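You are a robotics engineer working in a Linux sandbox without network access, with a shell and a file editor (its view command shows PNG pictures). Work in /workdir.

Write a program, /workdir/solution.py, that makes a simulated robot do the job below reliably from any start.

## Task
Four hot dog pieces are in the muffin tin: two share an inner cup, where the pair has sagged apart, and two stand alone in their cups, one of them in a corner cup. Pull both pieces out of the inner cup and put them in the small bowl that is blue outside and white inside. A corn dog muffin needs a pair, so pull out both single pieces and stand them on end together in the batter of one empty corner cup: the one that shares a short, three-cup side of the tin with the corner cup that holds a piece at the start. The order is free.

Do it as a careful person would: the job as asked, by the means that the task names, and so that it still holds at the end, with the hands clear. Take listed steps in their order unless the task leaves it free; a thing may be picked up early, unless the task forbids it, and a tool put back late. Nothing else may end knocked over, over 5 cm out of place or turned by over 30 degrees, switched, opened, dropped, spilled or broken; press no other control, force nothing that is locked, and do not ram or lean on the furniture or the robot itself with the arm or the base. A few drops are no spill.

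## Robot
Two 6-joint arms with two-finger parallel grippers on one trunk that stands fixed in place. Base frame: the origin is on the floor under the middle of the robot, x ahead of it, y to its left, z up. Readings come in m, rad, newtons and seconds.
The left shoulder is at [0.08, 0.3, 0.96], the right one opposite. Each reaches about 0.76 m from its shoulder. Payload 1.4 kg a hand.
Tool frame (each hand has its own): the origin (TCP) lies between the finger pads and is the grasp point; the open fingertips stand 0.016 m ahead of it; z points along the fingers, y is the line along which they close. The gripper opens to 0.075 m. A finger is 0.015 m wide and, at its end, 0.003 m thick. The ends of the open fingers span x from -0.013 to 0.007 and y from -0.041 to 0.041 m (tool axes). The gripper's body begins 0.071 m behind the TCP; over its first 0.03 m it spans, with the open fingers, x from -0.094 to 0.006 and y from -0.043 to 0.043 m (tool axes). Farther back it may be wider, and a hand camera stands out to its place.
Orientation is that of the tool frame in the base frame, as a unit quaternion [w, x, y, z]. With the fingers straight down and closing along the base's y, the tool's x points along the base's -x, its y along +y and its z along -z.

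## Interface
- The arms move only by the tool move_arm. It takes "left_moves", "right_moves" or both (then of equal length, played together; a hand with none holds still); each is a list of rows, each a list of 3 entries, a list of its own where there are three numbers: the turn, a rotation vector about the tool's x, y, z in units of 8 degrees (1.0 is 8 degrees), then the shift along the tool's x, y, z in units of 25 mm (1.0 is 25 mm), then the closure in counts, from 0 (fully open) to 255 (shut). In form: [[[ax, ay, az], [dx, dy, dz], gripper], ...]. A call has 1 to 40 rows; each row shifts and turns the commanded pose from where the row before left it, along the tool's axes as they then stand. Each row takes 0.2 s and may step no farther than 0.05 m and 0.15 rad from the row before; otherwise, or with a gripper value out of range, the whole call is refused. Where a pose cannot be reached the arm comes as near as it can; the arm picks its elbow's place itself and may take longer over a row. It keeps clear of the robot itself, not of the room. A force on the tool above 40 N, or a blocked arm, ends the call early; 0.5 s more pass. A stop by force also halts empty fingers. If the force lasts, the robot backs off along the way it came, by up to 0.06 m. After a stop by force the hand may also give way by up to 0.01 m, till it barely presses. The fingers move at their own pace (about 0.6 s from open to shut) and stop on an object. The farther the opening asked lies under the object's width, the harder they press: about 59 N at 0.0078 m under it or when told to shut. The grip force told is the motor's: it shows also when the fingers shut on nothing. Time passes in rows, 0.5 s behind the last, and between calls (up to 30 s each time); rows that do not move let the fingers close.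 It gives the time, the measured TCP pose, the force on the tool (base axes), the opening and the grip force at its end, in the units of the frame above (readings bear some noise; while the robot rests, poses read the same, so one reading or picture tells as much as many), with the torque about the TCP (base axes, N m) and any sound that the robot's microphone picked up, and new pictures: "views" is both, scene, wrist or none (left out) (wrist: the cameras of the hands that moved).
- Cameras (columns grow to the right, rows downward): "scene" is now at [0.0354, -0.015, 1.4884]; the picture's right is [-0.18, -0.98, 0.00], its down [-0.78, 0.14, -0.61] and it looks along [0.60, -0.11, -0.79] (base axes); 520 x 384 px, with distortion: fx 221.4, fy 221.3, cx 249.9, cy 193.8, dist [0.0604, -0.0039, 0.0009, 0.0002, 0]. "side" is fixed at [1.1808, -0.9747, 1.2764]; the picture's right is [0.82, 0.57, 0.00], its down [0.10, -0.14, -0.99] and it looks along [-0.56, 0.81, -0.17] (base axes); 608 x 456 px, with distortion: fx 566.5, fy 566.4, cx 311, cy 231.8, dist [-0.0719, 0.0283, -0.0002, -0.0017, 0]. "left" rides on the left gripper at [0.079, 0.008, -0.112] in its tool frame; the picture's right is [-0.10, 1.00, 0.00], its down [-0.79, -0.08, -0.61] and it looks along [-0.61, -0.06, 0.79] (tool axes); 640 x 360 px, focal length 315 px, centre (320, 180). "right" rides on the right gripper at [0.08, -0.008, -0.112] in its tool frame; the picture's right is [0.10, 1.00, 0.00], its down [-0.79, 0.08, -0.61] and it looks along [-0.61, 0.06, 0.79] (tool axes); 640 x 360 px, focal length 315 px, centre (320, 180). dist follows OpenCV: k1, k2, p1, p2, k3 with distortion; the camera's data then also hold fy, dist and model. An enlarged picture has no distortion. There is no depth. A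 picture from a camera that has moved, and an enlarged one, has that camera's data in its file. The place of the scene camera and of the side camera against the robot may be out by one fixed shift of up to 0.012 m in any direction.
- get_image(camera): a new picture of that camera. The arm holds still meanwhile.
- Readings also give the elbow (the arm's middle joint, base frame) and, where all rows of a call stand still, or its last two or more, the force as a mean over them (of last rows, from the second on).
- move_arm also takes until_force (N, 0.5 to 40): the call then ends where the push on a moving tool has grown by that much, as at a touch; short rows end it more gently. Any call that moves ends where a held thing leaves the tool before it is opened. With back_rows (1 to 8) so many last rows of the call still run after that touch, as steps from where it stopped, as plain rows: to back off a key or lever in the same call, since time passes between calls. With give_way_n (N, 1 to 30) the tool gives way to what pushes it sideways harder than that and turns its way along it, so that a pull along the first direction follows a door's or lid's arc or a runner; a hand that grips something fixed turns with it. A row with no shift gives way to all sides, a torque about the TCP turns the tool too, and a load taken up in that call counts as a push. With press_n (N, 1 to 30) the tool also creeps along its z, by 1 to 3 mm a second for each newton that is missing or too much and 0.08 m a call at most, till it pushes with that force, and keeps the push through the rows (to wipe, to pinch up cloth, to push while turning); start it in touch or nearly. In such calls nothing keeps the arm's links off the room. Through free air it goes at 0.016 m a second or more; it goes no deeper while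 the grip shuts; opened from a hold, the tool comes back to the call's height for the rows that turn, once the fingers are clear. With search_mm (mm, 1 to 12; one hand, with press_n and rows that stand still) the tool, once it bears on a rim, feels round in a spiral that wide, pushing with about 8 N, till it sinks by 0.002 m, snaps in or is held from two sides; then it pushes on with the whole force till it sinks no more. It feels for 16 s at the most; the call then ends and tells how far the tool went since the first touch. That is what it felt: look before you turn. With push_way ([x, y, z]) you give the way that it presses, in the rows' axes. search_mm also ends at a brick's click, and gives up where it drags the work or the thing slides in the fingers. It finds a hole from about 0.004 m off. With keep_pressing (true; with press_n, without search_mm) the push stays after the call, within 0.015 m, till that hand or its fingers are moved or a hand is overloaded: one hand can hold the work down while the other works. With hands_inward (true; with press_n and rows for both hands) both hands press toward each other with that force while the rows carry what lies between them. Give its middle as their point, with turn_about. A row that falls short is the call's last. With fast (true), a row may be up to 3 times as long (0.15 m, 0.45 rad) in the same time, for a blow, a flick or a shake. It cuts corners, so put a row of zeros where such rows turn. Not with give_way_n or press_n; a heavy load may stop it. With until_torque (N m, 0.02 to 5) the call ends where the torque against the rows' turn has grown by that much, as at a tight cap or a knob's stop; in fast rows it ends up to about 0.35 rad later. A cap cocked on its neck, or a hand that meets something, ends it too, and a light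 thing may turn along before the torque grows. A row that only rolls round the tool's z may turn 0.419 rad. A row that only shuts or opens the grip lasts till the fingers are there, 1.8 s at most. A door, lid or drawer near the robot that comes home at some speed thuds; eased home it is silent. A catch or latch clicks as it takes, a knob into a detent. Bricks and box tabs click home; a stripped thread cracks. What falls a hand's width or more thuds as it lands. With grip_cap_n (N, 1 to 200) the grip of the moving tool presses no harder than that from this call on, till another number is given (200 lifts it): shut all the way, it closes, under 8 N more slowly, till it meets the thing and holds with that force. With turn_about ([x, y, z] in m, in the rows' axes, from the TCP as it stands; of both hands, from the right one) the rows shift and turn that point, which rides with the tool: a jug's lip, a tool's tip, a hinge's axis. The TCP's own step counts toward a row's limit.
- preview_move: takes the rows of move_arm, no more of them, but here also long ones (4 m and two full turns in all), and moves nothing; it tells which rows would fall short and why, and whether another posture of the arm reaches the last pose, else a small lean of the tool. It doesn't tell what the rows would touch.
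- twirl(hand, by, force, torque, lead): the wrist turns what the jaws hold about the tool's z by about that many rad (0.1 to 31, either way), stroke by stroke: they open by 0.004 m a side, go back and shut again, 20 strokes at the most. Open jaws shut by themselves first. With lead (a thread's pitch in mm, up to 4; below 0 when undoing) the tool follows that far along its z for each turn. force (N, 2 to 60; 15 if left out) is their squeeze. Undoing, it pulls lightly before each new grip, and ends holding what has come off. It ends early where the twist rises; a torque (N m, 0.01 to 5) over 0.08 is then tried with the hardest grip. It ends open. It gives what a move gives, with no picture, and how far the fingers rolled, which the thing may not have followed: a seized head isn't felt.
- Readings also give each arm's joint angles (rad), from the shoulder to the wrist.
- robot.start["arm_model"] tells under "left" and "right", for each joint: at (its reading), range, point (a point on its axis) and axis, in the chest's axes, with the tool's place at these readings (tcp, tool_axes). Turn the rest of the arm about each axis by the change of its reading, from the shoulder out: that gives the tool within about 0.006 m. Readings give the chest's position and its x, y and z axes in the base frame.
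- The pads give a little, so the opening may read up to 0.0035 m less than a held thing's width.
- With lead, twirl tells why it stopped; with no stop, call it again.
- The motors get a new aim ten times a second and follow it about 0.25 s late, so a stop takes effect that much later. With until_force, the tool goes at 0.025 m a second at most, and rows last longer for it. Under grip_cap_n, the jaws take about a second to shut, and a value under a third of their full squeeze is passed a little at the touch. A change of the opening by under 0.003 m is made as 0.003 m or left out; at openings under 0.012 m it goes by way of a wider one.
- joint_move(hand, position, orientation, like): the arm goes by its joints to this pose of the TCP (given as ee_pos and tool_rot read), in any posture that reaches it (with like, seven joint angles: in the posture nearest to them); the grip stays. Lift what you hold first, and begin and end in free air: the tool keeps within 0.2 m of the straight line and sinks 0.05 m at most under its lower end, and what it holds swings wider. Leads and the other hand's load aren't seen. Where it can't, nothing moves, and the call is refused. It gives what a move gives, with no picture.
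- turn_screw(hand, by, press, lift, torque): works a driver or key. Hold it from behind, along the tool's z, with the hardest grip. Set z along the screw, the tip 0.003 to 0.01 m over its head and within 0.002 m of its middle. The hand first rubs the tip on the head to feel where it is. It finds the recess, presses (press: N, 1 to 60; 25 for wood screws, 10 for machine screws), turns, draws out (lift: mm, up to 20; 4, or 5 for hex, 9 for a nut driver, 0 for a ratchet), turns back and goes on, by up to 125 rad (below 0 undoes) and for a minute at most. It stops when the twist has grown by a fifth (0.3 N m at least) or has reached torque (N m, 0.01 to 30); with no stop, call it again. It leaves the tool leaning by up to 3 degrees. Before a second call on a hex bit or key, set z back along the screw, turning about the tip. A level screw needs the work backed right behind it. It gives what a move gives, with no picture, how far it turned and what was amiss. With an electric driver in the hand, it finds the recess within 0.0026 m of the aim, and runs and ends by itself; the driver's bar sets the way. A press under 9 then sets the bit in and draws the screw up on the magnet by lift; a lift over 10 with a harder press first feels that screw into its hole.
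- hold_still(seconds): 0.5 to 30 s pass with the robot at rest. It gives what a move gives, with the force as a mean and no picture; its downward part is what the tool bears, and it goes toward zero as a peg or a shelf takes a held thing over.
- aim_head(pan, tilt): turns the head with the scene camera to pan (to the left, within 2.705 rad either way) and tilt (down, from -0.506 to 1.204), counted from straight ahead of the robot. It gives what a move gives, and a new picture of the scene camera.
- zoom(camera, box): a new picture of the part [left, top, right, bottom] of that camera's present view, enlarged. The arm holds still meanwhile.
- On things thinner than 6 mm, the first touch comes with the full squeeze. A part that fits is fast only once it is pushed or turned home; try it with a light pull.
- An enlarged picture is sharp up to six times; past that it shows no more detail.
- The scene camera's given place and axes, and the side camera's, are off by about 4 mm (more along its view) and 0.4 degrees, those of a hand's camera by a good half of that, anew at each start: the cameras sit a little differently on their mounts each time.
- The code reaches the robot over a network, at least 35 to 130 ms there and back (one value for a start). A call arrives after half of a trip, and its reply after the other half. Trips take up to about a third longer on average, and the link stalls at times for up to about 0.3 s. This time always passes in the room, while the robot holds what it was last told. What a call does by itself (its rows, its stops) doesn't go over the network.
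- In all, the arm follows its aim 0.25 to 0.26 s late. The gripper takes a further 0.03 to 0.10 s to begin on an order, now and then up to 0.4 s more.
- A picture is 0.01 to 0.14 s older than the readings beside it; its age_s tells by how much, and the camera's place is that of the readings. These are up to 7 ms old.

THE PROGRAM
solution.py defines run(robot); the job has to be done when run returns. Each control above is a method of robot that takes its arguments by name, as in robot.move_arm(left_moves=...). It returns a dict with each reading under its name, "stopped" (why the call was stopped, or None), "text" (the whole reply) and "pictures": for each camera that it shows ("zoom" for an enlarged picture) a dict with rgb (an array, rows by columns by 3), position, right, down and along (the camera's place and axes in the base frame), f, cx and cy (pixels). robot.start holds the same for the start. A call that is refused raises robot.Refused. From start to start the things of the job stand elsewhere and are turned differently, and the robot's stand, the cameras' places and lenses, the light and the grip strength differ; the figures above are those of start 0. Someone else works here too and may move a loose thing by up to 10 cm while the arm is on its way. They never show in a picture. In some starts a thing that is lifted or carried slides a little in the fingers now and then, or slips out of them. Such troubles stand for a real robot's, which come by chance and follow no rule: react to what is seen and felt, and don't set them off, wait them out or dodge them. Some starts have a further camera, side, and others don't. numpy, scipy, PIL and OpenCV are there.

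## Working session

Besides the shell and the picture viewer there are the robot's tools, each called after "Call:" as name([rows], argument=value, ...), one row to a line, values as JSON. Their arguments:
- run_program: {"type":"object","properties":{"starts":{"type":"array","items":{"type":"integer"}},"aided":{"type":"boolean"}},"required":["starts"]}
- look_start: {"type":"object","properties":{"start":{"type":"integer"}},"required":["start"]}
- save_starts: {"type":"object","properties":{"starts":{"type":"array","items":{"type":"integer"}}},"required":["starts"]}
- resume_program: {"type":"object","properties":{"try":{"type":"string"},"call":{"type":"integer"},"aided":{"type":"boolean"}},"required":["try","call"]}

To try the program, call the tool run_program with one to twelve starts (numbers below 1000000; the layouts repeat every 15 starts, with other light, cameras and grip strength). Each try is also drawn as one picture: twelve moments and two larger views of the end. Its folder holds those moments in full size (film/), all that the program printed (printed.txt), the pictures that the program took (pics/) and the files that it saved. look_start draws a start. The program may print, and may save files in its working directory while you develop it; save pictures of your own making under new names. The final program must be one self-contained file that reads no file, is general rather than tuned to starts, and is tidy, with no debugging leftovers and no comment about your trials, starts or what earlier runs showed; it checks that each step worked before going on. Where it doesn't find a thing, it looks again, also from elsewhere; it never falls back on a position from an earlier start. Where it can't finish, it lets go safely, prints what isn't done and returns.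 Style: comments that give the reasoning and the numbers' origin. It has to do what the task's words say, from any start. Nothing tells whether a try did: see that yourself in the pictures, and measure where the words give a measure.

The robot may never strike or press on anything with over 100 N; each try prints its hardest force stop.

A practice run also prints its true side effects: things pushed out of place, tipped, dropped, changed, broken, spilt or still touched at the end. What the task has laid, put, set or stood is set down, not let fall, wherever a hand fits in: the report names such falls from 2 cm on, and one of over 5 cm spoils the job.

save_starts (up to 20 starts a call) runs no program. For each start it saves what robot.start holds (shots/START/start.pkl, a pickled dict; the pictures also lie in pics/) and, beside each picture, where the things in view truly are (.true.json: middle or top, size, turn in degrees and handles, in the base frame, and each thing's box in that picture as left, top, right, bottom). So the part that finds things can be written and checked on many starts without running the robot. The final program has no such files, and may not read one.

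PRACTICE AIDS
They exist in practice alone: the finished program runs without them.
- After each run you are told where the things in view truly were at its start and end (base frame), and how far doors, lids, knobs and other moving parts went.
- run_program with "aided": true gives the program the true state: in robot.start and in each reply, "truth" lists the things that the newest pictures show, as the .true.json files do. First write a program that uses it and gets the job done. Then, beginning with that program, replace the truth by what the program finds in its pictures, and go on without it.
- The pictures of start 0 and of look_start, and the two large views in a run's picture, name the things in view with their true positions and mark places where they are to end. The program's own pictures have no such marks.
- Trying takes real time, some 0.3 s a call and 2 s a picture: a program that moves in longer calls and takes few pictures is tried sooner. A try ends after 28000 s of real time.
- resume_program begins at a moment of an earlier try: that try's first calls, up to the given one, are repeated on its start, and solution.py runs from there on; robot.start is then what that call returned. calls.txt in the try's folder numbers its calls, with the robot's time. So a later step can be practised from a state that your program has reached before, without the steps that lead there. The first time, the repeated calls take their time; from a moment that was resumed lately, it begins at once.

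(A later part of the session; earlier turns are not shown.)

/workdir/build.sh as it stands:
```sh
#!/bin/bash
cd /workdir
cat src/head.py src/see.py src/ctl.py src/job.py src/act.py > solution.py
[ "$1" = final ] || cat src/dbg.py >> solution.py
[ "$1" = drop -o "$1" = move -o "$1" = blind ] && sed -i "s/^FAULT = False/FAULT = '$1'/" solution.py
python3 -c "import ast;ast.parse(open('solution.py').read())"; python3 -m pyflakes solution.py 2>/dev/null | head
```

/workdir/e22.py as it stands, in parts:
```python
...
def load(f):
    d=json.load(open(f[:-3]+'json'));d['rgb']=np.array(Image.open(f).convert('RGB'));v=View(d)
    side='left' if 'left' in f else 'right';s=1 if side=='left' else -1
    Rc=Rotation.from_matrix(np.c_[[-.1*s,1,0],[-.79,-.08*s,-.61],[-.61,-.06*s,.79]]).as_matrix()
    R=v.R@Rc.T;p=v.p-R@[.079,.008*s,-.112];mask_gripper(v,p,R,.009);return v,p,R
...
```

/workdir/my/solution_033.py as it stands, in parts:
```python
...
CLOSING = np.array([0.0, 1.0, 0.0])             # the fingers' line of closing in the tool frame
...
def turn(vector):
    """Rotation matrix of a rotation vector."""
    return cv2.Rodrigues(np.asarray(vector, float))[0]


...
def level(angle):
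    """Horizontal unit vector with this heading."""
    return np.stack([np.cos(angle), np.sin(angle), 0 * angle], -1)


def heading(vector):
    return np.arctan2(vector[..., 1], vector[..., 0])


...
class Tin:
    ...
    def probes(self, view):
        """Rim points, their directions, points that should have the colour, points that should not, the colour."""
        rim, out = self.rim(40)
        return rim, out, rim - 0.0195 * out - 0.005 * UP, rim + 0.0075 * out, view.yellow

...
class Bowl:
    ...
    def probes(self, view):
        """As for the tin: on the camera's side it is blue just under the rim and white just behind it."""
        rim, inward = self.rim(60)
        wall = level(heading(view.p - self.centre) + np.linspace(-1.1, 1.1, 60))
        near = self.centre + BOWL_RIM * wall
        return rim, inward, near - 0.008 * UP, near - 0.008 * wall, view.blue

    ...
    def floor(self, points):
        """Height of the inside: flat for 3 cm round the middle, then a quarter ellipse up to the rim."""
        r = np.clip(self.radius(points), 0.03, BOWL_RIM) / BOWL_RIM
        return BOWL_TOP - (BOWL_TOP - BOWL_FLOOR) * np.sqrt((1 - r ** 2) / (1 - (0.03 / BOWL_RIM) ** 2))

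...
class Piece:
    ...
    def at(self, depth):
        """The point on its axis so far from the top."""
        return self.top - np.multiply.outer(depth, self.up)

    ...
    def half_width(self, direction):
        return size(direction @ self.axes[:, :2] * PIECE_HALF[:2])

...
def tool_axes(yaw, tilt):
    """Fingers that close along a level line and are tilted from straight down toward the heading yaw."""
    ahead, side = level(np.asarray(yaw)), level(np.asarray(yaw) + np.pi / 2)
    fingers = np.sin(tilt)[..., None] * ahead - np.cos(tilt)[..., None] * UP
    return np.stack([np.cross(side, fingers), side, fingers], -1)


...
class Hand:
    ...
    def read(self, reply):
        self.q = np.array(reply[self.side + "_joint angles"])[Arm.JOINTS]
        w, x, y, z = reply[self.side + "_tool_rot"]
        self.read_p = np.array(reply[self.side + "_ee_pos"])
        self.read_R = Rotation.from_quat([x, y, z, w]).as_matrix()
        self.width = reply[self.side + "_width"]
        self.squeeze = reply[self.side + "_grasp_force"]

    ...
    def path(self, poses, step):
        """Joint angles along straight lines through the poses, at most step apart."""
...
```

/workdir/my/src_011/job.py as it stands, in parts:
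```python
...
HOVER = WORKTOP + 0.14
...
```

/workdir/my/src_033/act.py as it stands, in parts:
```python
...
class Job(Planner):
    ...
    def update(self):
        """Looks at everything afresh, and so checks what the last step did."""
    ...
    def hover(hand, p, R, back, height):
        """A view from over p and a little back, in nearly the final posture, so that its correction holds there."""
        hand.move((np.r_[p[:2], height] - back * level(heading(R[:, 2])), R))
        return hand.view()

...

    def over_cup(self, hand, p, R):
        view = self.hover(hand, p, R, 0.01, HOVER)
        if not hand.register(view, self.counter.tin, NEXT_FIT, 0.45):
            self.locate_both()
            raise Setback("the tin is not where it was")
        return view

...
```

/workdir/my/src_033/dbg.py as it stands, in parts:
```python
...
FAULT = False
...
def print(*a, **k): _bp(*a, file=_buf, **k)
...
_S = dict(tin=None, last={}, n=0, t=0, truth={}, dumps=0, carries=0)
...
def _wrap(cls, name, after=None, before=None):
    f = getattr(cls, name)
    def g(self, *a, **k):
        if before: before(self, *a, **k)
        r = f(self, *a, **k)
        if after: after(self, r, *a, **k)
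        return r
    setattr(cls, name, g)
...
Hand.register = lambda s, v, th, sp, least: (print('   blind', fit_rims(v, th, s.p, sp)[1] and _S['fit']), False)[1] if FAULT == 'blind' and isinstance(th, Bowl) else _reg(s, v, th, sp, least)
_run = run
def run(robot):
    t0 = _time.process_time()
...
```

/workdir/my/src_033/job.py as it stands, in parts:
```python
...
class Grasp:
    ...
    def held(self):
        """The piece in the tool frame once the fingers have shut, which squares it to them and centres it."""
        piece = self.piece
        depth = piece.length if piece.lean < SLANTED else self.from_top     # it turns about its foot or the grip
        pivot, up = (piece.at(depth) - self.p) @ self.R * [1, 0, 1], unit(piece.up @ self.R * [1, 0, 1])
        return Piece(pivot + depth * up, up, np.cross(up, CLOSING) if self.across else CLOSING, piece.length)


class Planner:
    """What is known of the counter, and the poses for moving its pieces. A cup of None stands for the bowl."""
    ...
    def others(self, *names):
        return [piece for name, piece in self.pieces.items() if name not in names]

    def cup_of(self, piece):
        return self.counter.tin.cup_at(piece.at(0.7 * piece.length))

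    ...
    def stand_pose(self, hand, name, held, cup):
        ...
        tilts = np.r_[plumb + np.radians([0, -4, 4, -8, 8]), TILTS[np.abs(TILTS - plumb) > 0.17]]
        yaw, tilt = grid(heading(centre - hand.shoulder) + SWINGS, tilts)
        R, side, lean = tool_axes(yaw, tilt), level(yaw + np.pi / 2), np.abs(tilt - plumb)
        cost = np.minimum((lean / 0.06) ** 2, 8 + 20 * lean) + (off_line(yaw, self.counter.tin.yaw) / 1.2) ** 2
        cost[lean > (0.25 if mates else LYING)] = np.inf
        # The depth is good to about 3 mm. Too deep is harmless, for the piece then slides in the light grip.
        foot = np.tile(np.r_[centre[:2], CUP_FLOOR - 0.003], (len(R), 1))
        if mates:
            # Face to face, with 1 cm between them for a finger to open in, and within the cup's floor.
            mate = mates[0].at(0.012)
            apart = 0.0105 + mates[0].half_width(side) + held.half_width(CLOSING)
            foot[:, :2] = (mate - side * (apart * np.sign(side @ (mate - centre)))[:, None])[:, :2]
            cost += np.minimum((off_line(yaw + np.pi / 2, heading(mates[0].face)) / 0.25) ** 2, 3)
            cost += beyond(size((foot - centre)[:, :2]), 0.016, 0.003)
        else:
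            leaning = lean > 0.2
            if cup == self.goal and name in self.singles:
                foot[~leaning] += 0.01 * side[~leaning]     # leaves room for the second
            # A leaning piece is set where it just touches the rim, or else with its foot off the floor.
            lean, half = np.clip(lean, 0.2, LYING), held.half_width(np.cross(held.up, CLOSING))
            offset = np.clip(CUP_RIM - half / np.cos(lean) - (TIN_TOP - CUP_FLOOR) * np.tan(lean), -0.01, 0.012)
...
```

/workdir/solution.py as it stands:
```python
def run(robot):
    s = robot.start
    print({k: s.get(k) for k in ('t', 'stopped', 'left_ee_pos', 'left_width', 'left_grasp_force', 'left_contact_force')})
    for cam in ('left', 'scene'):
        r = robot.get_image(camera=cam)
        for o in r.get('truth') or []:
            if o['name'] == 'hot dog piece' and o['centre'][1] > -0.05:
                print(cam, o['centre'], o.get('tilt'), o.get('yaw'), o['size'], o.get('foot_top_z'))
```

```bash
cd /workdir; sed -n '/^HOVER/,/^class Arm/p' solution.py my/solution_033.py | head -40
```

```text
HOVER = WORKTOP + 0.14      # travel height of the TCP: a held piece's foot clears the bowl and other pieces by 2 cm

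# Friction leaves each joint this far short of its aim, on the side it came from.
PLAY = np.array([0.003, 0.014, 0.008, 0.007, 0.004, 0.004])

# The grip is set by the opening, since a cap on the force is passed at the touch, which crushes food. The force grows
# by 7.6 N a millimetre, so the first opening of each list holds a piece (9 by 19 mm) with 4 to 8 N; the further ones
# are for a piece that is thinner, dented or at a slant.
THIN_OPENINGS = [0.0081, 0.0078, 0.0074, 0.0069, 0.0064]
WIDE_OPENINGS = [0.0181, 0.0170, 0.0158, 0.0144]
RUN_UP = 0.0047             # the gripper does not make changes under 3 mm truly, so each opening is met from afar
HELD, GENTLE = 3, 18        # newtons: enough for a piece of a few grams; most that it is left to bear


def tool_axes(yaw, tilt):
    """Fingers that close along a level line and are tilted from straight down toward the heading yaw."""
    ahead, side = level(np.asarray(yaw)), level(np.asarray(yaw) + np.pi / 2)
    fingers = np.sin(tilt)[..., None] * ahead - np.cos(tilt)[..., None] * UP
    return np.stack([np.cross(side, fingers), side, fingers], -1)


class Arm:
```

```bash
cd /workdir && cp my/solution_033.py solution.py
python3 - <<'E'
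import glob,re,json,numpy as np
for n in ('304','341','347','385','245'):
    j=json.load(open(f'runs/033_start1052/pics/{n}_left.json')); print(n, j['position'], 'tilt %.0f'%(np.degrees(np.arccos(-j['along'][2]))-37.7))
rows=[]
for f in sorted(glob.glob('runs/0[23]*/log.txt')):
    L=open(f).read().split('\n'); mode=None
    for i,l in enumerate(L):
        if l.startswith(('PICK','PUT','PRESS')): mode=l.split()[0]
        m=re.match(r'\s+reg \w Tin (\w+) q([\d.]+)',l)
        if m:
            t=None
            for k in L[i+1:i+25]:
                a=re.match(r'\s+at#\d+ \[(-?\d+) .*\] (-?\d+)/(\d+)',k)
                if a: t=int(a[3]); break
                if k.startswith(('Setback','PICK','PUT')): break
            rows.append((f,mode,m[1]=='True',float(m[2]),t))
for mode in ('PICK','PUT','PRESS'):
    for lo in range(10,90,5):
        q=[r[3] for r in rows if r[1]==mode and r[4] is not None and lo<r[4]<=lo+5]
        if q: print(mode,lo+5,len(q),'min %.2f med %.2f'%(min(q),np.median(q)))
print([(r[0][5:-8],r[1],r[3]) for r in rows if not r[2] and not r[0].startswith(('runs/022','runs/023','runs/029'))])
E
sed -n '/^class Arm/,/^class Hand/p' solution.py
```

```text
304 [0.469, 0.2248, 1.0322] tilt 66
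341 [0.4763, 0.228, 1.0241] tilt 68
347 [0.4734, 0.2273, 1.0225] tilt 68
385 [0.4294, 0.0514, 1.0302] tilt 65
245 [0.4326, 0.0732, 1.0889] tilt 46
PICK 15 2 min 0.84 med 0.84
PICK 25 14 min 0.65 med 0.77
PICK 30 5 min 0.65 med 0.65
PICK 35 82 min 0.47 med 0.72
PICK 40 95 min 0.59 med 0.69
PICK 45 123 min 0.54 med 0.69
PICK 50 197 min 0.46 med 0.66
PICK 55 56 min 0.51 med 0.60
PICK 60 53 min 0.50 med 0.56
PICK 65 5 min 0.61 med 0.62
PUT 20 4 min 0.76 med 0.79
PUT 25 8 min 0.67 med 0.72
PUT 30 47 min 0.57 med 0.70
PUT 35 58 min 0.57 med 0.67
PUT 40 109 min 0.56 med 0.66
PUT 45 71 min 0.48 med 0.61
PUT 50 27 min 0.50 med 0.58
PUT 55 2 min 0.56 med 0.56
PUT 60 10 min 0.52 med 0.55
PUT 65 18 min 0.47 med 0.56
PUT 70 1 min 0.52 med 0.52
PRESS 35 58 min 0.61 med 0.71
PRESS 40 28 min 0.62 med 0.70
PRESS 45 7 min 0.62 med 0.66
[('026_start129', 'PICK', 0.0)]
class Arm:
    """Kinematics from the robot's arm model, for many poses at once."""
    JOINTS = [0, 1, 3, 4, 5, 6]     # the third of the seven readings belongs to no moving joint
    ELBOW = 2

    def __init__(self, start, side):
        model = start["arm_model"][side]
        chest = np.array(start["chest position"])
        self.rest = np.array(model["at"])[self.JOINTS]
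        self.points = np.array(model["point"])[self.JOINTS] + chest
        self.axes = unit(np.array(model["axis"])[self.JOINTS])
        self.cross = [np.cross(np.eye(3), axis) for axis in self.axes]
        self.tcp = np.array(model["tcp"]) + chest
        self.tool = Rotation.from_matrix(np.array(model["tool_axes"]).T).as_matrix()
        limits = np.array(model["range"])[self.JOINTS]
        self.low, self.high = limits[:, 0] + 0.05, limits[:, 1] - 0.05
        self.low[self.ELBOW] = 0.5      # it is straight at 0.24, and near that the robot may bend it the wrong way

    def chain(self, q):
        """The tool's places and axes, and the joints' points and axes, for rows of joint angles."""
        R, t, points, axes = np.tile(np.eye(3), (len(q), 1, 1)), 0, [], []
        for point, axis, K, angle in zip(self.points, self.axes, self.cross, (q - self.rest).T[..., None, None]):
            points.append(R @ point + t)
            axes.append(R @ axis)
            R = R @ (np.eye(3) + np.sin(angle) * K + (1 - np.cos(angle)) * K @ K)
            t = points[-1] - R @ point
        return R @ self.tcp + t, R @ self.tool, np.stack(points, 1), np.stack(axes, 1)

    def pose(self, q):
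        p, R = self.chain(q[None])[:2]
        return p[0], R[0]

    def solve(self, p, R, q):
        """Joint angles for each pose by damped least squares from q, and what is missed; 1 rad counts as 4 cm."""
        q = np.tile(np.clip(q, self.low, self.high), (len(p), 1))
        for _ in range(30):
            here, axes_now, points, axes = self.chain(q)
            error = np.c_[p - here, 0.04 * turn_vector(R @ axes_now.transpose(0, 2, 1))]
            J = np.concatenate([np.cross(axes, here[:, None] - points), 0.04 * axes], 2)
            for _ in range(2):      # the second pass does without the joints that press against a limit
                step = np.linalg.solve(J @ J.transpose(0, 2, 1) + 2e-5 * np.eye(6), J @ error[..., None])[..., 0]
                J[((q <= self.low) & (step < 0)) | ((q >= self.high) & (step > 0))] = 0
            largest = np.abs(step).max(1, keepdims=True)
            if largest.max() < 2e-4:
                break
            q = np.clip(q + step * 0.3 / np.maximum(largest, 0.3), self.low, self.high)
        return q, size(error)


class Hand:
```

```bash
cd /workdir && cat runs/033_start1052/pics/341_left.json; echo; cat runs/033_start1052/pics/347_left.json; echo; python3 - <<'E'
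import cv2,numpy as np
d='runs/033_start1052/pics/'
ims=[cv2.imread(d+n+'_left.png')[::-1,::-1].copy() for n in ('341','347','304','385')]
for im,n in zip(ims,('341','347','304','385')): cv2.putText(im,n,(5,25),0,.8,(255,255,0),2)
cv2.imwrite('my/o2.png',np.vstack([np.hstack(ims[:2]),np.hstack(ims[2:])]))
E
```

```text
{"position": [0.4763, 0.228, 1.0241], "right": [0.068, 0.9967, 0.0438], "down": [-0.2746, -0.0235, 0.9613], "along": [0.9592, -0.0774, 0.2721], "f": 314.7, "cx": 320.0, "cy": 180.0, "age_s": 0.024}
{"position": [0.4734, 0.2273, 1.0225], "right": [0.0669, 0.997, 0.0382], "down": [-0.2745, -0.0184, 0.9614], "along": [0.9592, -0.0748, 0.2725], "f": 314.7, "cx": 320.0, "cy": 180.0, "age_s": 0.045}
```

View /workdir/my/o2.png

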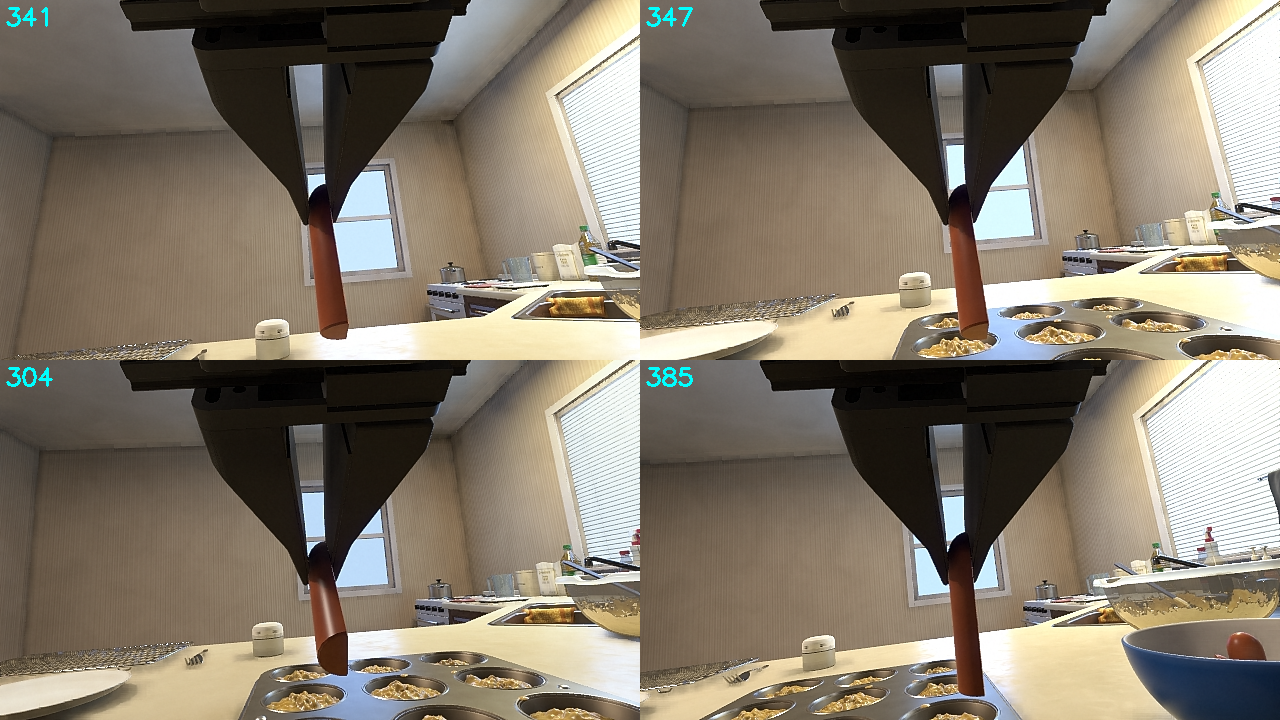

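```bash
cd /workdir && python3 - <<'E'
import re
s=open('src/job.py').read()
old='''            # Face to face, with 1 cm between them for a finger to open in, and within the cup's floor.
            mate = mates[0].at(0.012)
            apart = 0.0105 + mates[0].half_width(side) + held.half_width(CLOSING)
            foot[:, :2] = (mate - side * (apart * np.sign(side @ (mate - centre)))[:, None])[:, :2]
'''
new='''            # Face to face, with 1 cm between them for a finger to open in, and within the cup's floor. Beside a mate
            # that stands too far ahead or back, a corner would catch the wall; so it moves in by up to 1/3 of its width.
            mate, ahead = mates[0].at(0.012), level(yaw)
            apart = 0.0105 + mates[0].half_width(side) + held.half_width(CLOSING)
            off = ahead @ (mate - centre)
            inward = np.sign(off) * np.clip(np.abs(off) - 0.004, 0, 0.006)
            spot = mate - side * (apart * np.sign(side @ (mate - centre)))[:, None] - ahead * inward[:, None]
            foot[:, :2] = spot[:, :2]
'''
assert old in s
s=s.replace(old,new).replace("a corner would catch the wall; so it moves in by up to 1/3 of its width.","a corner would catch the wall, so it goes up to 6 mm farther in.")
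open('src/job.py','w').write(s)
s=open('src/act.py').read()
old='''    def over_cup(self, hand, p, R):
        view = self.hover(hand, p, R, 0.01, HOVER)
'''
new='''    def over_cup(self, hand, p, R):
        """The hand's view from over a cup, tilted by 55 degrees at most: beyond that it looks out over the tin."""
        excess = max(np.arccos(-R[2, 2]) - np.radians(55), 0)
        view = self.hover(hand, p, R @ turn(excess * CLOSING), 0.01, HOVER)
'''
assert old in s
open('src/act.py','w').write(s.replace(old,new))
s=open('src/dbg.py').read()
s=s.replace("_run = run\n","""_sp = Planner.stand_pose
def _off(s, hand, name, held, cup):
    cost, p, R = _sp(s, hand, name, held, cup)
    if FAULT == 'off' and cup == s.goal and name in s.singles and not _S.get('offed') and not any(s.cup_of(o) == cup for o in s.others(name)):
        k = int(np.asarray(s.robot.start['pictures']['scene']['rgb']).sum()) % 3
        p = p + [(-.011, -.013, .011)[k], 0, 0]
    return cost, p, R
Planner.stand_pose = _off
_wrap(Job, 'release', lambda s, r, held, slack: any(s.cup_of(s.pieces[n]) == s.goal for n in s.singles if n in s.pieces) and _S.update(offed=True))
_run = run
""")
open('src/dbg.py','w').write(s)
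s=open('build.sh').read().replace('-o "$1" = blind','-o "$1" = blind -o "$1" = off')
open('build.sh','w').write(s)
E
./build.sh final; awk 'length>120' solution.py; diff my/solution_033.py solution.py; python3 - <<'E'
import sys; sys.path.insert(0,'/workdir')
import numpy as np, solution as S
for t in (30,55,68):
    R=S.tool_axes(np.array(0.3),np.radians(t)); e=max(np.arccos(-R[2,2])-np.radians(55),0); Q=R@S.turn(e*S.CLOSING)
    print(t, np.degrees(np.arccos(-Q[2,2])).round(1), S.heading(Q[:,2]).round(2))
E
./build.sh off; grep -n '^FAULT' solution.py
```

```text
1063,1064c1063,1065
<             # Face to face, with 1 cm between them for a finger to open in, and within the cup's floor.
<             mate = mates[0].at(0.012)
---
>             # Face to face, with 1 cm between them for a finger to open in, and within the cup's floor. Beside a mate
>             # that stands too far ahead or back, a corner would catch the wall, so it goes up to 6 mm farther in.
>             mate, ahead = mates[0].at(0.012), level(yaw)
1066c1067,1070
<             foot[:, :2] = (mate - side * (apart * np.sign(side @ (mate - centre)))[:, None])[:, :2]
---
>             off = ahead @ (mate - centre)
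>             inward = np.sign(off) * np.clip(np.abs(off) - 0.004, 0, 0.006)
>             spot = mate - side * (apart * np.sign(side @ (mate - centre)))[:, None] - ahead * inward[:, None]
>             foot[:, :2] = spot[:, :2]
1425c1429,1431
<         view = self.hover(hand, p, R, 0.01, HOVER)
---
>         """The hand's view from over a cup, tilted by 55 degrees at most: beyond that it looks out over the tin."""
>         excess = max(np.arccos(-R[2, 2]) - np.radians(55), 0)
>         view = self.hover(hand, p, R @ turn(excess * CLOSING), 0.01, HOVER)
30 30.0 0.3
55 55.0 0.3
68 55.0 0.3
1631:FAULT = 'off'
```

Call:
run_program(starts=[164,165,166,167,168,169,170,171,172,173,174,175], aided=true)

```text
start 164: the program ran to its end; ended at 379 s after 225 calls; force stops 0; side effects: none; picture: runs/041_start164/film.png
truly, at the start (base frame, m): hot dog piece middle [0.586, 0.109, 0.943], turned 8.0 degrees; cereal bowl middle [0.616, -0.196, 0.944], turned -3.0 degrees; hot dog piece middle [0.576, 0.073, 0.942], turned 174.0 degrees; hot dog piece middle [0.505, 0.199, 0.941], turned 0.0 degrees; near row first muffin cup top [0.496, 0.013, 0.912], turned 0.0 degrees; hot dog piece middle [0.589, 0.201, 0.945], turned -14.0 degrees; muffin tin middle [0.622, 0.1, 0.925], turned 0.0 degrees
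truly, at the end (base frame, m): hot dog piece middle [0.608, -0.21, 0.947], turned -18.0 degrees; cereal bowl middle [0.616, -0.196, 0.944], turned -3.0 degrees; hot dog piece middle [0.619, -0.187, 0.942], turned 163.0 degrees; hot dog piece middle [0.504, 0.015, 0.94], turned -3.0 degrees; near row first muffin cup top [0.496, 0.013, 0.912], turned 0.0 degrees; hot dog piece middle [0.499, 0.002, 0.944], turned -4.0 degrees
END calls 225 t 379.1 cpu 62 C[-118 -86 940] t4 D[-123 -99 944] t7

start 165: the program ran to its end; ended at 490 s after 292 calls; force stops 0; side effects: none; picture: runs/041_start165/film.png
truly, at the start (base frame, m): hot dog piece middle [0.699, 0.159, 0.943], turned 8.0 degrees; cereal bowl middle [0.604, -0.172, 0.944], turned -117.0 degrees; hot dog piece middle [0.689, 0.123, 0.942], turned 174.0 degrees; hot dog piece middle [0.618, 0.249, 0.941], turned 0.0 degrees; near row first muffin cup top [0.609, 0.063, 0.912], turned 0.0 degrees; hot dog piece middle [0.702, 0.251, 0.945], turned -14.0 degrees; muffin tin middle [0.735, 0.15, 0.925], turned 0.0 degrees
truly, at the end (base frame, m): hot dog piece middle [0.613, -0.189, 0.947], turned 43.0 degrees; cereal bowl middle [0.604, -0.172, 0.944], turned -117.0 degrees; hot dog piece middle [0.609, -0.159, 0.942], turned 178.0 degrees; hot dog piece middle [0.595, 0.063, 0.939], turned 1.0 degrees; near row first muffin cup top [0.609, 0.063, 0.912], turned 0.0 degrees; hot dog piece middle [0.601, 0.05, 0.946], turned 0.0 degrees
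END calls 292 t 490.4 cpu 88 C[-140 -88 939] t2 D[-134 -101 946] t3

start 166: the program ran to its end; ended at 445 s after 264 calls; force stops 0; side effects: none; picture: runs/041_start166/film.png
truly, at the start (base frame, m): hot dog piece middle [0.562, 0.159, 0.943], turned 8.0 degrees; cereal bowl middle [0.518, -0.202, 0.944], turned -136.0 degrees; hot dog piece middle [0.552, 0.123, 0.942], turned 174.0 degrees; hot dog piece middle [0.481, 0.249, 0.941], turned 0.0 degrees; near row first muffin cup top [0.472, 0.063, 0.912], turned 0.0 degrees; hot dog piece middle [0.565, 0.251, 0.945], turned -14.0 degrees; muffin tin middle [0.598, 0.15, 0.925], turned 0.0 degrees
truly, at the end (base frame, m): hot dog piece middle [0.52, -0.217, 0.947], turned 14.0 degrees; cereal bowl middle [0.518, -0.202, 0.944], turned -136.0 degrees; hot dog piece middle [0.507, -0.193, 0.942], turned -131.0 degrees; hot dog piece middle [0.456, 0.075, 0.944], turned 6.0 degrees; near row first muffin cup top [0.472, 0.063, 0.912], turned 0.0 degrees; hot dog piece middle [0.458, 0.062, 0.944], turned 21.0 degrees; muffin tin middle [0.598, 0.15, 0.925], turned 0.0 degrees
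END calls 264 t 444.7 cpu 76 C[-142 -75 944] t3 D[-140 -88 944] t5

start 167: the program ran to its end; ended at 496 s after 280 calls; force stops 0; side effects: none; picture: runs/041_start167/film.png
truly, at the start (base frame, m): hot dog piece middle [0.684, 0.142, 0.943], turned 8.0 degrees; cereal bowl middle [0.624, -0.147, 0.944], turned -143.0 degrees; hot dog piece middle [0.674, 0.106, 0.942], turned 174.0 degrees; hot dog piece middle [0.603, 0.232, 0.941], turned 0.0 degrees; near row first muffin cup top [0.594, 0.046, 0.912], turned 0.0 degrees; hot dog piece middle [0.687, 0.234, 0.945], turned -14.0 degrees; muffin tin middle [0.72, 0.133, 0.925], turned 0.0 degrees
truly, at the end (base frame, m): hot dog piece middle [0.674, -0.24, 0.947], turned 21.0 degrees; cereal bowl middle [0.666, -0.228, 0.944], turned -143.0 degrees; hot dog piece middle [0.655, -0.215, 0.942], turned -143.0 degrees; hot dog piece middle [0.582, 0.045, 0.939], turned -3.0 degrees; near row first muffin cup top [0.594, 0.046, 0.912], turned 0.0 degrees; hot dog piece middle [0.585, 0.033, 0.948], turned -3.0 degrees
   !! bowl moved at call 56 [0.319, 0.413, 1.0774] [0.5446, 0.028, 1.0183]
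Setback: the bowl is not where it was
Setback: the single piece from the corner is not to be seen
END calls 280 t 496.1 cpu 109 C[-138 -88 939] t1 D[-135 -100 948] t3

start 168: the program ran to its end; ended at 392 s after 246 calls; force stops 0; side effects: none; picture: runs/041_start168/film.png
truly, at the start (base frame, m): hot dog piece middle [0.588, 0.059, 0.943], turned 8.0 degrees; cereal bowl middle [0.464, -0.208, 0.944], turned -2.0 degrees; hot dog piece middle [0.578, 0.023, 0.942], turned 174.0 degrees; hot dog piece middle [0.507, 0.149, 0.941], turned 0.0 degrees; near row first muffin cup top [0.498, -0.037, 0.912], turned 0.0 degrees; hot dog piece middle [0.591, 0.151, 0.945], turned -14.0 degrees; muffin tin middle [0.624, 0.05, 0.925], turned 0.0 degrees
truly, at the end (base frame, m): hot dog piece middle [0.46, -0.223, 0.947], turned -34.0 degrees; cereal bowl middle [0.464, -0.208, 0.944], turned -2.0 degrees; hot dog piece middle [0.444, -0.204, 0.923], turned 152.0 degrees; hot dog piece middle [0.486, -0.031, 0.94], turned 1.0 degrees; near row first muffin cup top [0.498, -0.037, 0.912], turned 0.0 degrees; hot dog piece middle [0.488, -0.044, 0.945], turned -4.0 degrees
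END calls 246 t 391.8 cpu 60 C[-138 -81 940] t5 D[-136 -94 945] t3

start 169: the program ran to its end; ended at 333 s after 191 calls; force stops 0; side effects: none; picture: runs/041_start169/film.png
truly, at the start (base frame, m): hot dog piece middle [0.583, 0.059, 0.943], turned 8.0 degrees; cereal bowl middle [0.556, -0.256, 0.944], turned 30.0 degrees; hot dog piece middle [0.573, 0.023, 0.942], turned 174.0 degrees; hot dog piece middle [0.502, 0.149, 0.941], turned 0.0 degrees; near row first muffin cup top [0.493, -0.037, 0.912], turned 0.0 degrees; hot dog piece middle [0.586, 0.151, 0.945], turned -14.0 degrees; muffin tin middle [0.619, 0.05, 0.925], turned 0.0 degrees
truly, at the end (base frame, m): hot dog piece middle [0.558, -0.241, 0.947], turned 8.0 degrees; cereal bowl middle [0.556, -0.256, 0.944], turned 30.0 degrees; hot dog piece middle [0.544, -0.269, 0.942], turned 136.0 degrees; hot dog piece middle [0.5, -0.034, 0.94], turned -2.0 degrees; near row first muffin cup top [0.493, -0.037, 0.912], turned 0.0 degrees; hot dog piece middle [0.494, -0.052, 0.948], turned -25.0 degrees
END calls 191 t 332.5 cpu 54 C[-119 -84 940] t15 D[-125 -102 948] t9

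start 170: the program ran to its end; ended at 452 s after 273 calls; force stops 0; side effects: none; picture: runs/041_start170/film.png
truly, at the start (base frame, m): hot dog piece middle [0.634, 0.102, 0.943], turned 8.0 degrees; cereal bowl middle [0.594, -0.211, 0.944], turned -52.0 degrees; hot dog piece middle [0.624, 0.066, 0.942], turned 174.0 degrees; hot dog piece middle [0.553, 0.192, 0.941], turned 0.0 degrees; near row first muffin cup top [0.544, 0.006, 0.912], turned 0.0 degrees; hot dog piece middle [0.637, 0.194, 0.945], turned -14.0 degrees; muffin tin middle [0.67, 0.093, 0.925], turned 0.0 degrees
truly, at the end (base frame, m): hot dog piece middle [0.6, -0.226, 0.947], turned 11.0 degrees; cereal bowl middle [0.594, -0.211, 0.944], turned -52.0 degrees; hot dog piece middle [0.589, -0.199, 0.942], turned -159.0 degrees; hot dog piece middle [0.531, 0.009, 0.94], turned -1.0 degrees; near row first muffin cup top [0.544, 0.006, 0.912], turned 0.0 degrees; hot dog piece middle [0.535, -0.004, 0.945], turned 2.0 degrees
END calls 273 t 451.9 cpu 74 C[-139 -85 940] t3 D[-135 -98 945] t2

start 171: the program ran to its end; ended at 435 s after 253 calls; force stops 0; side effects: none; picture: runs/041_start171/film.png
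truly, at the start (base frame, m): hot dog piece middle [0.589, 0.109, 0.943], turned 8.0 degrees; cereal bowl middle [0.655, -0.218, 0.944], turned 15.0 degrees; hot dog piece middle [0.579, 0.073, 0.942], turned 174.0 degrees; hot dog piece middle [0.508, 0.199, 0.941], turned 0.0 degrees; near row first muffin cup top [0.499, 0.013, 0.912], turned 0.0 degrees; hot dog piece middle [0.592, 0.201, 0.945], turned -14.0 degrees; muffin tin middle [0.625, 0.1, 0.925], turned 0.0 degrees
truly, at the end (base frame, m): hot dog piece middle [0.656, -0.243, 0.947], turned -19.0 degrees; cereal bowl middle [0.655, -0.218, 0.944], turned 15.0 degrees; hot dog piece middle [0.664, -0.226, 0.923], turned -142.0 degrees; hot dog piece middle [0.489, 0.016, 0.94], turned -3.0 degrees; near row first muffin cup top [0.499, 0.013, 0.912], turned 0.0 degrees; hot dog piece middle [0.492, 0.003, 0.948], turned -1.0 degrees
END calls 253 t 435.2 cpu 74 C[-136 -84 940] t6 D[-133 -97 948] t4

start 172: the program ran to its end; ended at 485 s after 261 calls; force stops 0; side effects: none; picture: runs/041_start172/film.png
truly, at the start (base frame, m): hot dog piece middle [0.684, 0.198, 0.943], turned 8.0 degrees; cereal bowl middle [0.676, -0.149, 0.944], turned -35.0 degrees; hot dog piece middle [0.674, 0.162, 0.942], turned 174.0 degrees; hot dog piece middle [0.603, 0.288, 0.941], turned 0.0 degrees; near row first muffin cup top [0.594, 0.102, 0.912], turned 0.0 degrees; hot dog piece middle [0.687, 0.29, 0.945], turned -14.0 degrees; muffin tin middle [0.72, 0.189, 0.925], turned 0.0 degrees
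truly, at the end (base frame, m): hot dog piece middle [0.671, -0.164, 0.947], turned -31.0 degrees; cereal bowl middle [0.676, -0.149, 0.944], turned -35.0 degrees; hot dog piece middle [0.679, -0.132, 0.942], turned 164.0 degrees; hot dog piece middle [0.602, 0.104, 0.941], turned -16.0 degrees; near row first muffin cup top [0.594, 0.102, 0.912], turned 0.0 degrees; hot dog piece middle [0.601, 0.09, 0.944], turned -18.0 degrees
END calls 261 t 484.9 cpu 91 C[-118 -85 941] t11 D[-119 -99 944] t1

start 173: the program ran to its end; ended at 486 s after 295 calls; force stops 0; side effects: none; picture: runs/041_start173/film.png
truly, at the start (base frame, m): hot dog piece middle [0.634, 0.09, 0.943], turned 8.0 degrees; cereal bowl middle [0.591, -0.232, 0.944], turned 3.0 degrees; hot dog piece middle [0.624, 0.054, 0.942], turned 174.0 degrees; hot dog piece middle [0.553, 0.18, 0.941], turned 0.0 degrees; near row first muffin cup top [0.544, -0.006, 0.912], turned 0.0 degrees; hot dog piece middle [0.637, 0.182, 0.945], turned -14.0 degrees; muffin tin middle [0.67, 0.081, 0.925], turned 0.0 degrees
truly, at the end (base frame, m): hot dog piece middle [0.596, -0.232, 0.922], turned -137.0 degrees; cereal bowl middle [0.591, -0.232, 0.944], turned 3.0 degrees; hot dog piece middle [0.583, -0.252, 0.942], turned 150.0 degrees; hot dog piece middle [0.533, -0.003, 0.94], turned -1.0 degrees; near row first muffin cup top [0.544, -0.006, 0.912], turned 0.0 degrees; hot dog piece middle [0.535, -0.016, 0.949], turned -5.0 degrees
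END calls 295 t 485.6 cpu 75 C[-137 -84 940] t5 D[-135 -97 949] t3

start 174: the program ran to its end; ended at 459 s after 273 calls; force stops 0; side effects: none; picture: runs/041_start174/film.png
truly, at the start (base frame, m): hot dog piece middle [0.634, 0.052, 0.943], turned 8.0 degrees; cereal bowl middle [0.568, -0.251, 0.944], turned -22.0 degrees; hot dog piece middle [0.624, 0.016, 0.942], turned 174.0 degrees; hot dog piece middle [0.553, 0.142, 0.941], turned 0.0 degrees; near row first muffin cup top [0.544, -0.044, 0.912], turned 0.0 degrees; hot dog piece middle [0.637, 0.144, 0.945], turned -14.0 degrees; muffin tin middle [0.67, 0.043, 0.925], turned 0.0 degrees
truly, at the end (base frame, m): hot dog piece middle [0.567, -0.235, 0.947], turned 22.0 degrees; cereal bowl middle [0.568, -0.251, 0.944], turned -22.0 degrees; hot dog piece middle [0.578, -0.266, 0.942], turned -144.0 degrees; hot dog piece middle [0.536, -0.038, 0.94], turned -5.0 degrees; near row first muffin cup top [0.544, -0.044, 0.912], turned 0.0 degrees; hot dog piece middle [0.537, -0.051, 0.945], turned -4.0 degrees
END calls 273 t 459.1 cpu 75 C[-134 -81 940] t7 D[-133 -94 945] t6

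start 175: the program ran to its end; ended at 374 s after 226 calls; force stops 0; side effects: none; picture: runs/041_start175/film.png
truly, at the start (base frame, m): hot dog piece middle [0.634, -0.047, 0.943], turned 8.0 degrees; cereal bowl middle [0.536, -0.358, 0.944], turned -176.0 degrees; hot dog piece middle [0.624, -0.083, 0.942], turned 174.0 degrees; hot dog piece middle [0.553, 0.043, 0.941], turned 0.0 degrees; near row first muffin cup top [0.544, -0.143, 0.912], turned 0.0 degrees; hot dog piece middle [0.637, 0.045, 0.945], turned -14.0 degrees; muffin tin middle [0.67, -0.056, 0.925], turned 0.0 degrees
truly, at the end (base frame, m): hot dog piece middle [0.539, -0.371, 0.947], turned 13.0 degrees; cereal bowl middle [0.536, -0.358, 0.944], turned -176.0 degrees; hot dog piece middle [0.524, -0.346, 0.942], turned -162.0 degrees; hot dog piece middle [0.551, -0.136, 0.941], turned 3.0 degrees; near row first muffin cup top [0.544, -0.143, 0.912], turned 0.0 degrees; hot dog piece middle [0.547, -0.151, 0.944], turned -3.0 degrees
END calls 226 t 373.7 cpu 62 C[-119 -80 941] t4 D[-123 -95 944] t9
```

```bash
cd /workdir; grep -v '    row' runs/041_start167/log.txt | grep -n -B28 -A22 'not to be seen' | cut -c1-140; cat e7.py | head -40
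```

```text
154-      > D [-33 97 945] y -14.0 t 11 [0.913, 0.978]
155-     jaws #214 8.1 -> 8.8 F 4.0
156-   grip w 8.8 F 3.7
157-      > D [-34 96 974] y -4.0 t 10 [0.941, 1.006]
158-      > D [-42 96 1018] y -5.0 t 9 [0.986, 1.051]
159-PUT #217 w 8.8 F 4.3
160-      > D [-149 -97 1038] y -11.0 t 4 [1.005, 1.07]
161-   reg l Tin True q0.67 d[2 -5 1] r[-1.4  0.8  0.3] shift [-5 10 -13]
162-   fit hand 0.81 moved [1 -1 1] mid[-145 -99 1032] lean 7>165 f78 L63
163-      > D [-135 -102 1031] y -3.0 t 7 [0.998, 1.063]
164-      > D [-137 -101 965] y -2.0 t 2 [0.933, 0.996]
165-      > D [-136 -101 958] y -2.0 t 2 [0.927, 0.99]
166-      > D [-135 -103 955] y -2.0 t 2 [0.923, 0.987]
167-      > D [-135 -102 950] y -2.0 t 2 [0.918, 0.982]
168-   at#227 [-137 -102 964] -3/41 err [1 1 1] q4 0.84
169- survey 7 #240 t=407 found 2
170-  bowl [665 -227] red 1269 in 2
171-      C mid[-136 -82 941] lean 2>-16 f90 L55 e2 dt-0
172-      D mid[-134 -105 948] lean 5>169 f82 L64 e3 dt2
173-   gap 12.6
174-PRESS #240
175-   reg l Tin True q0.71 d[-0 -1 0] r[-2.4  1.7  0.5] shift [-4 10 -7]
176-   at#248 [-139 -93 962] -4/40 err [-0 1 1] q4 0.91
177-      > C [-137 -87 940] y -6.0 t 10 [0.912, 0.968]
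178-      > C [-138 -89 940] y -3.0 t 1 [0.912, 0.967]
179-      > D [-135 -99 948] y -3.0 t 3 [0.916, 0.98]
180- survey 8 #264 t=448 found 1
181- survey 9 #272 t=472 found 1
182:Setback: the single piece from the corner is not to be seen
183- survey 10 #280 t=496 found 2
184-  bowl [665 -227] red 1269 in 2
185-      C mid[-136 -90 938] lean 3>-108 f90 L55 e3 dt2
186-      D mid[-133 -102 946] lean 5>-170 f85 L64 e3 dt2
187-   gap 1.6
188-Done.
189-END calls 280 t 496.1 cpu 109 C[-138 -88 939] t1 D[-135 -100 948] t3
exec(''.join(open('src/%s.py'%n).read() for n in('head','see')))
import pickle,sys,glob,time
np.set_printoptions(suppress=True,precision=3,linewidth=200)
def load(f):
    d=pickle.load(open(f,'rb'));vs=[]
    for v in d['views']:
        w=View(v);w.free=v['free'].astype(np.float32);vs.append(w)
    return d,vs,Counter(Tin(*d['tin']),Bowl(d['bowl'])),[Piece(*e) for e in d['expected']]
def txt(p,c): return 'mid%s lean %.0f>%.0f f%.0f L%.0f'%(np.round((p.middle-c.tin.centre*[1,1,0])*1e3).astype(int),np.degrees(p.lean),np.degrees(heading(p.up)),np.degrees(heading(p.face))%180,p.length*1e3)
def crop(v,at,ps,half=.045,n=240):
    c=v.project(at);h=half*v.f/size(at-v.p)
    px=np.stack(np.meshgrid(np.linspace(c[0]-h,c[0]+h,n),np.linspace(c[1]-h,c[1]+h,n)),-1)
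    im=sample(v.rgb,px).clip(0,255).astype(np.uint8);red=(sample(v.red*v.free,px)*255).astype(np.uint8);im2=np.dstack([red]*3)
    for p in ps:
        m=(p.outline(v,px.reshape(-1,2))[0]<1).reshape(n,n).astype(np.uint8)
        cs=cv2.findContours(m,cv2.RETR_LIST,cv2.CHAIN_APPROX_NONE)[0];cv2.drawContours(im2,cs,-1,(0,255,0),1)
    o=np.vstack([im,im2])
    return o if v.R[2,1]<0 else np.vstack([im[::-1,::-1],im2[::-1,::-1]])
if __name__=='__main__':
    d,vs,c,ex=load(sys.argv[1]);ps=find_pieces(vs,c,d['centre'],d['radius'],ex)
    for p in ps: print(txt(p,c))
    print({k:(np.round(v[0]*1e3),v[1],v[2]) for k,v in d['truth'].items() if len(k)==1})
    ats=[d['truth'][k][0]+c.tin.centre*[1,1,0] for k in sys.argv[2]]
    half=float(sys.argv[3]) if len(sys.argv)>3 else .045
    cv2.imwrite('my/o.png',np.hstack([crop(v,at,ps,half) for at in ats for v in vs])[...,::-1])
```

```bash
cd /workdir && ./build.sh drop && grep -n '^FAULT' solution.py
```

```text
1631:FAULT = 'drop'
```

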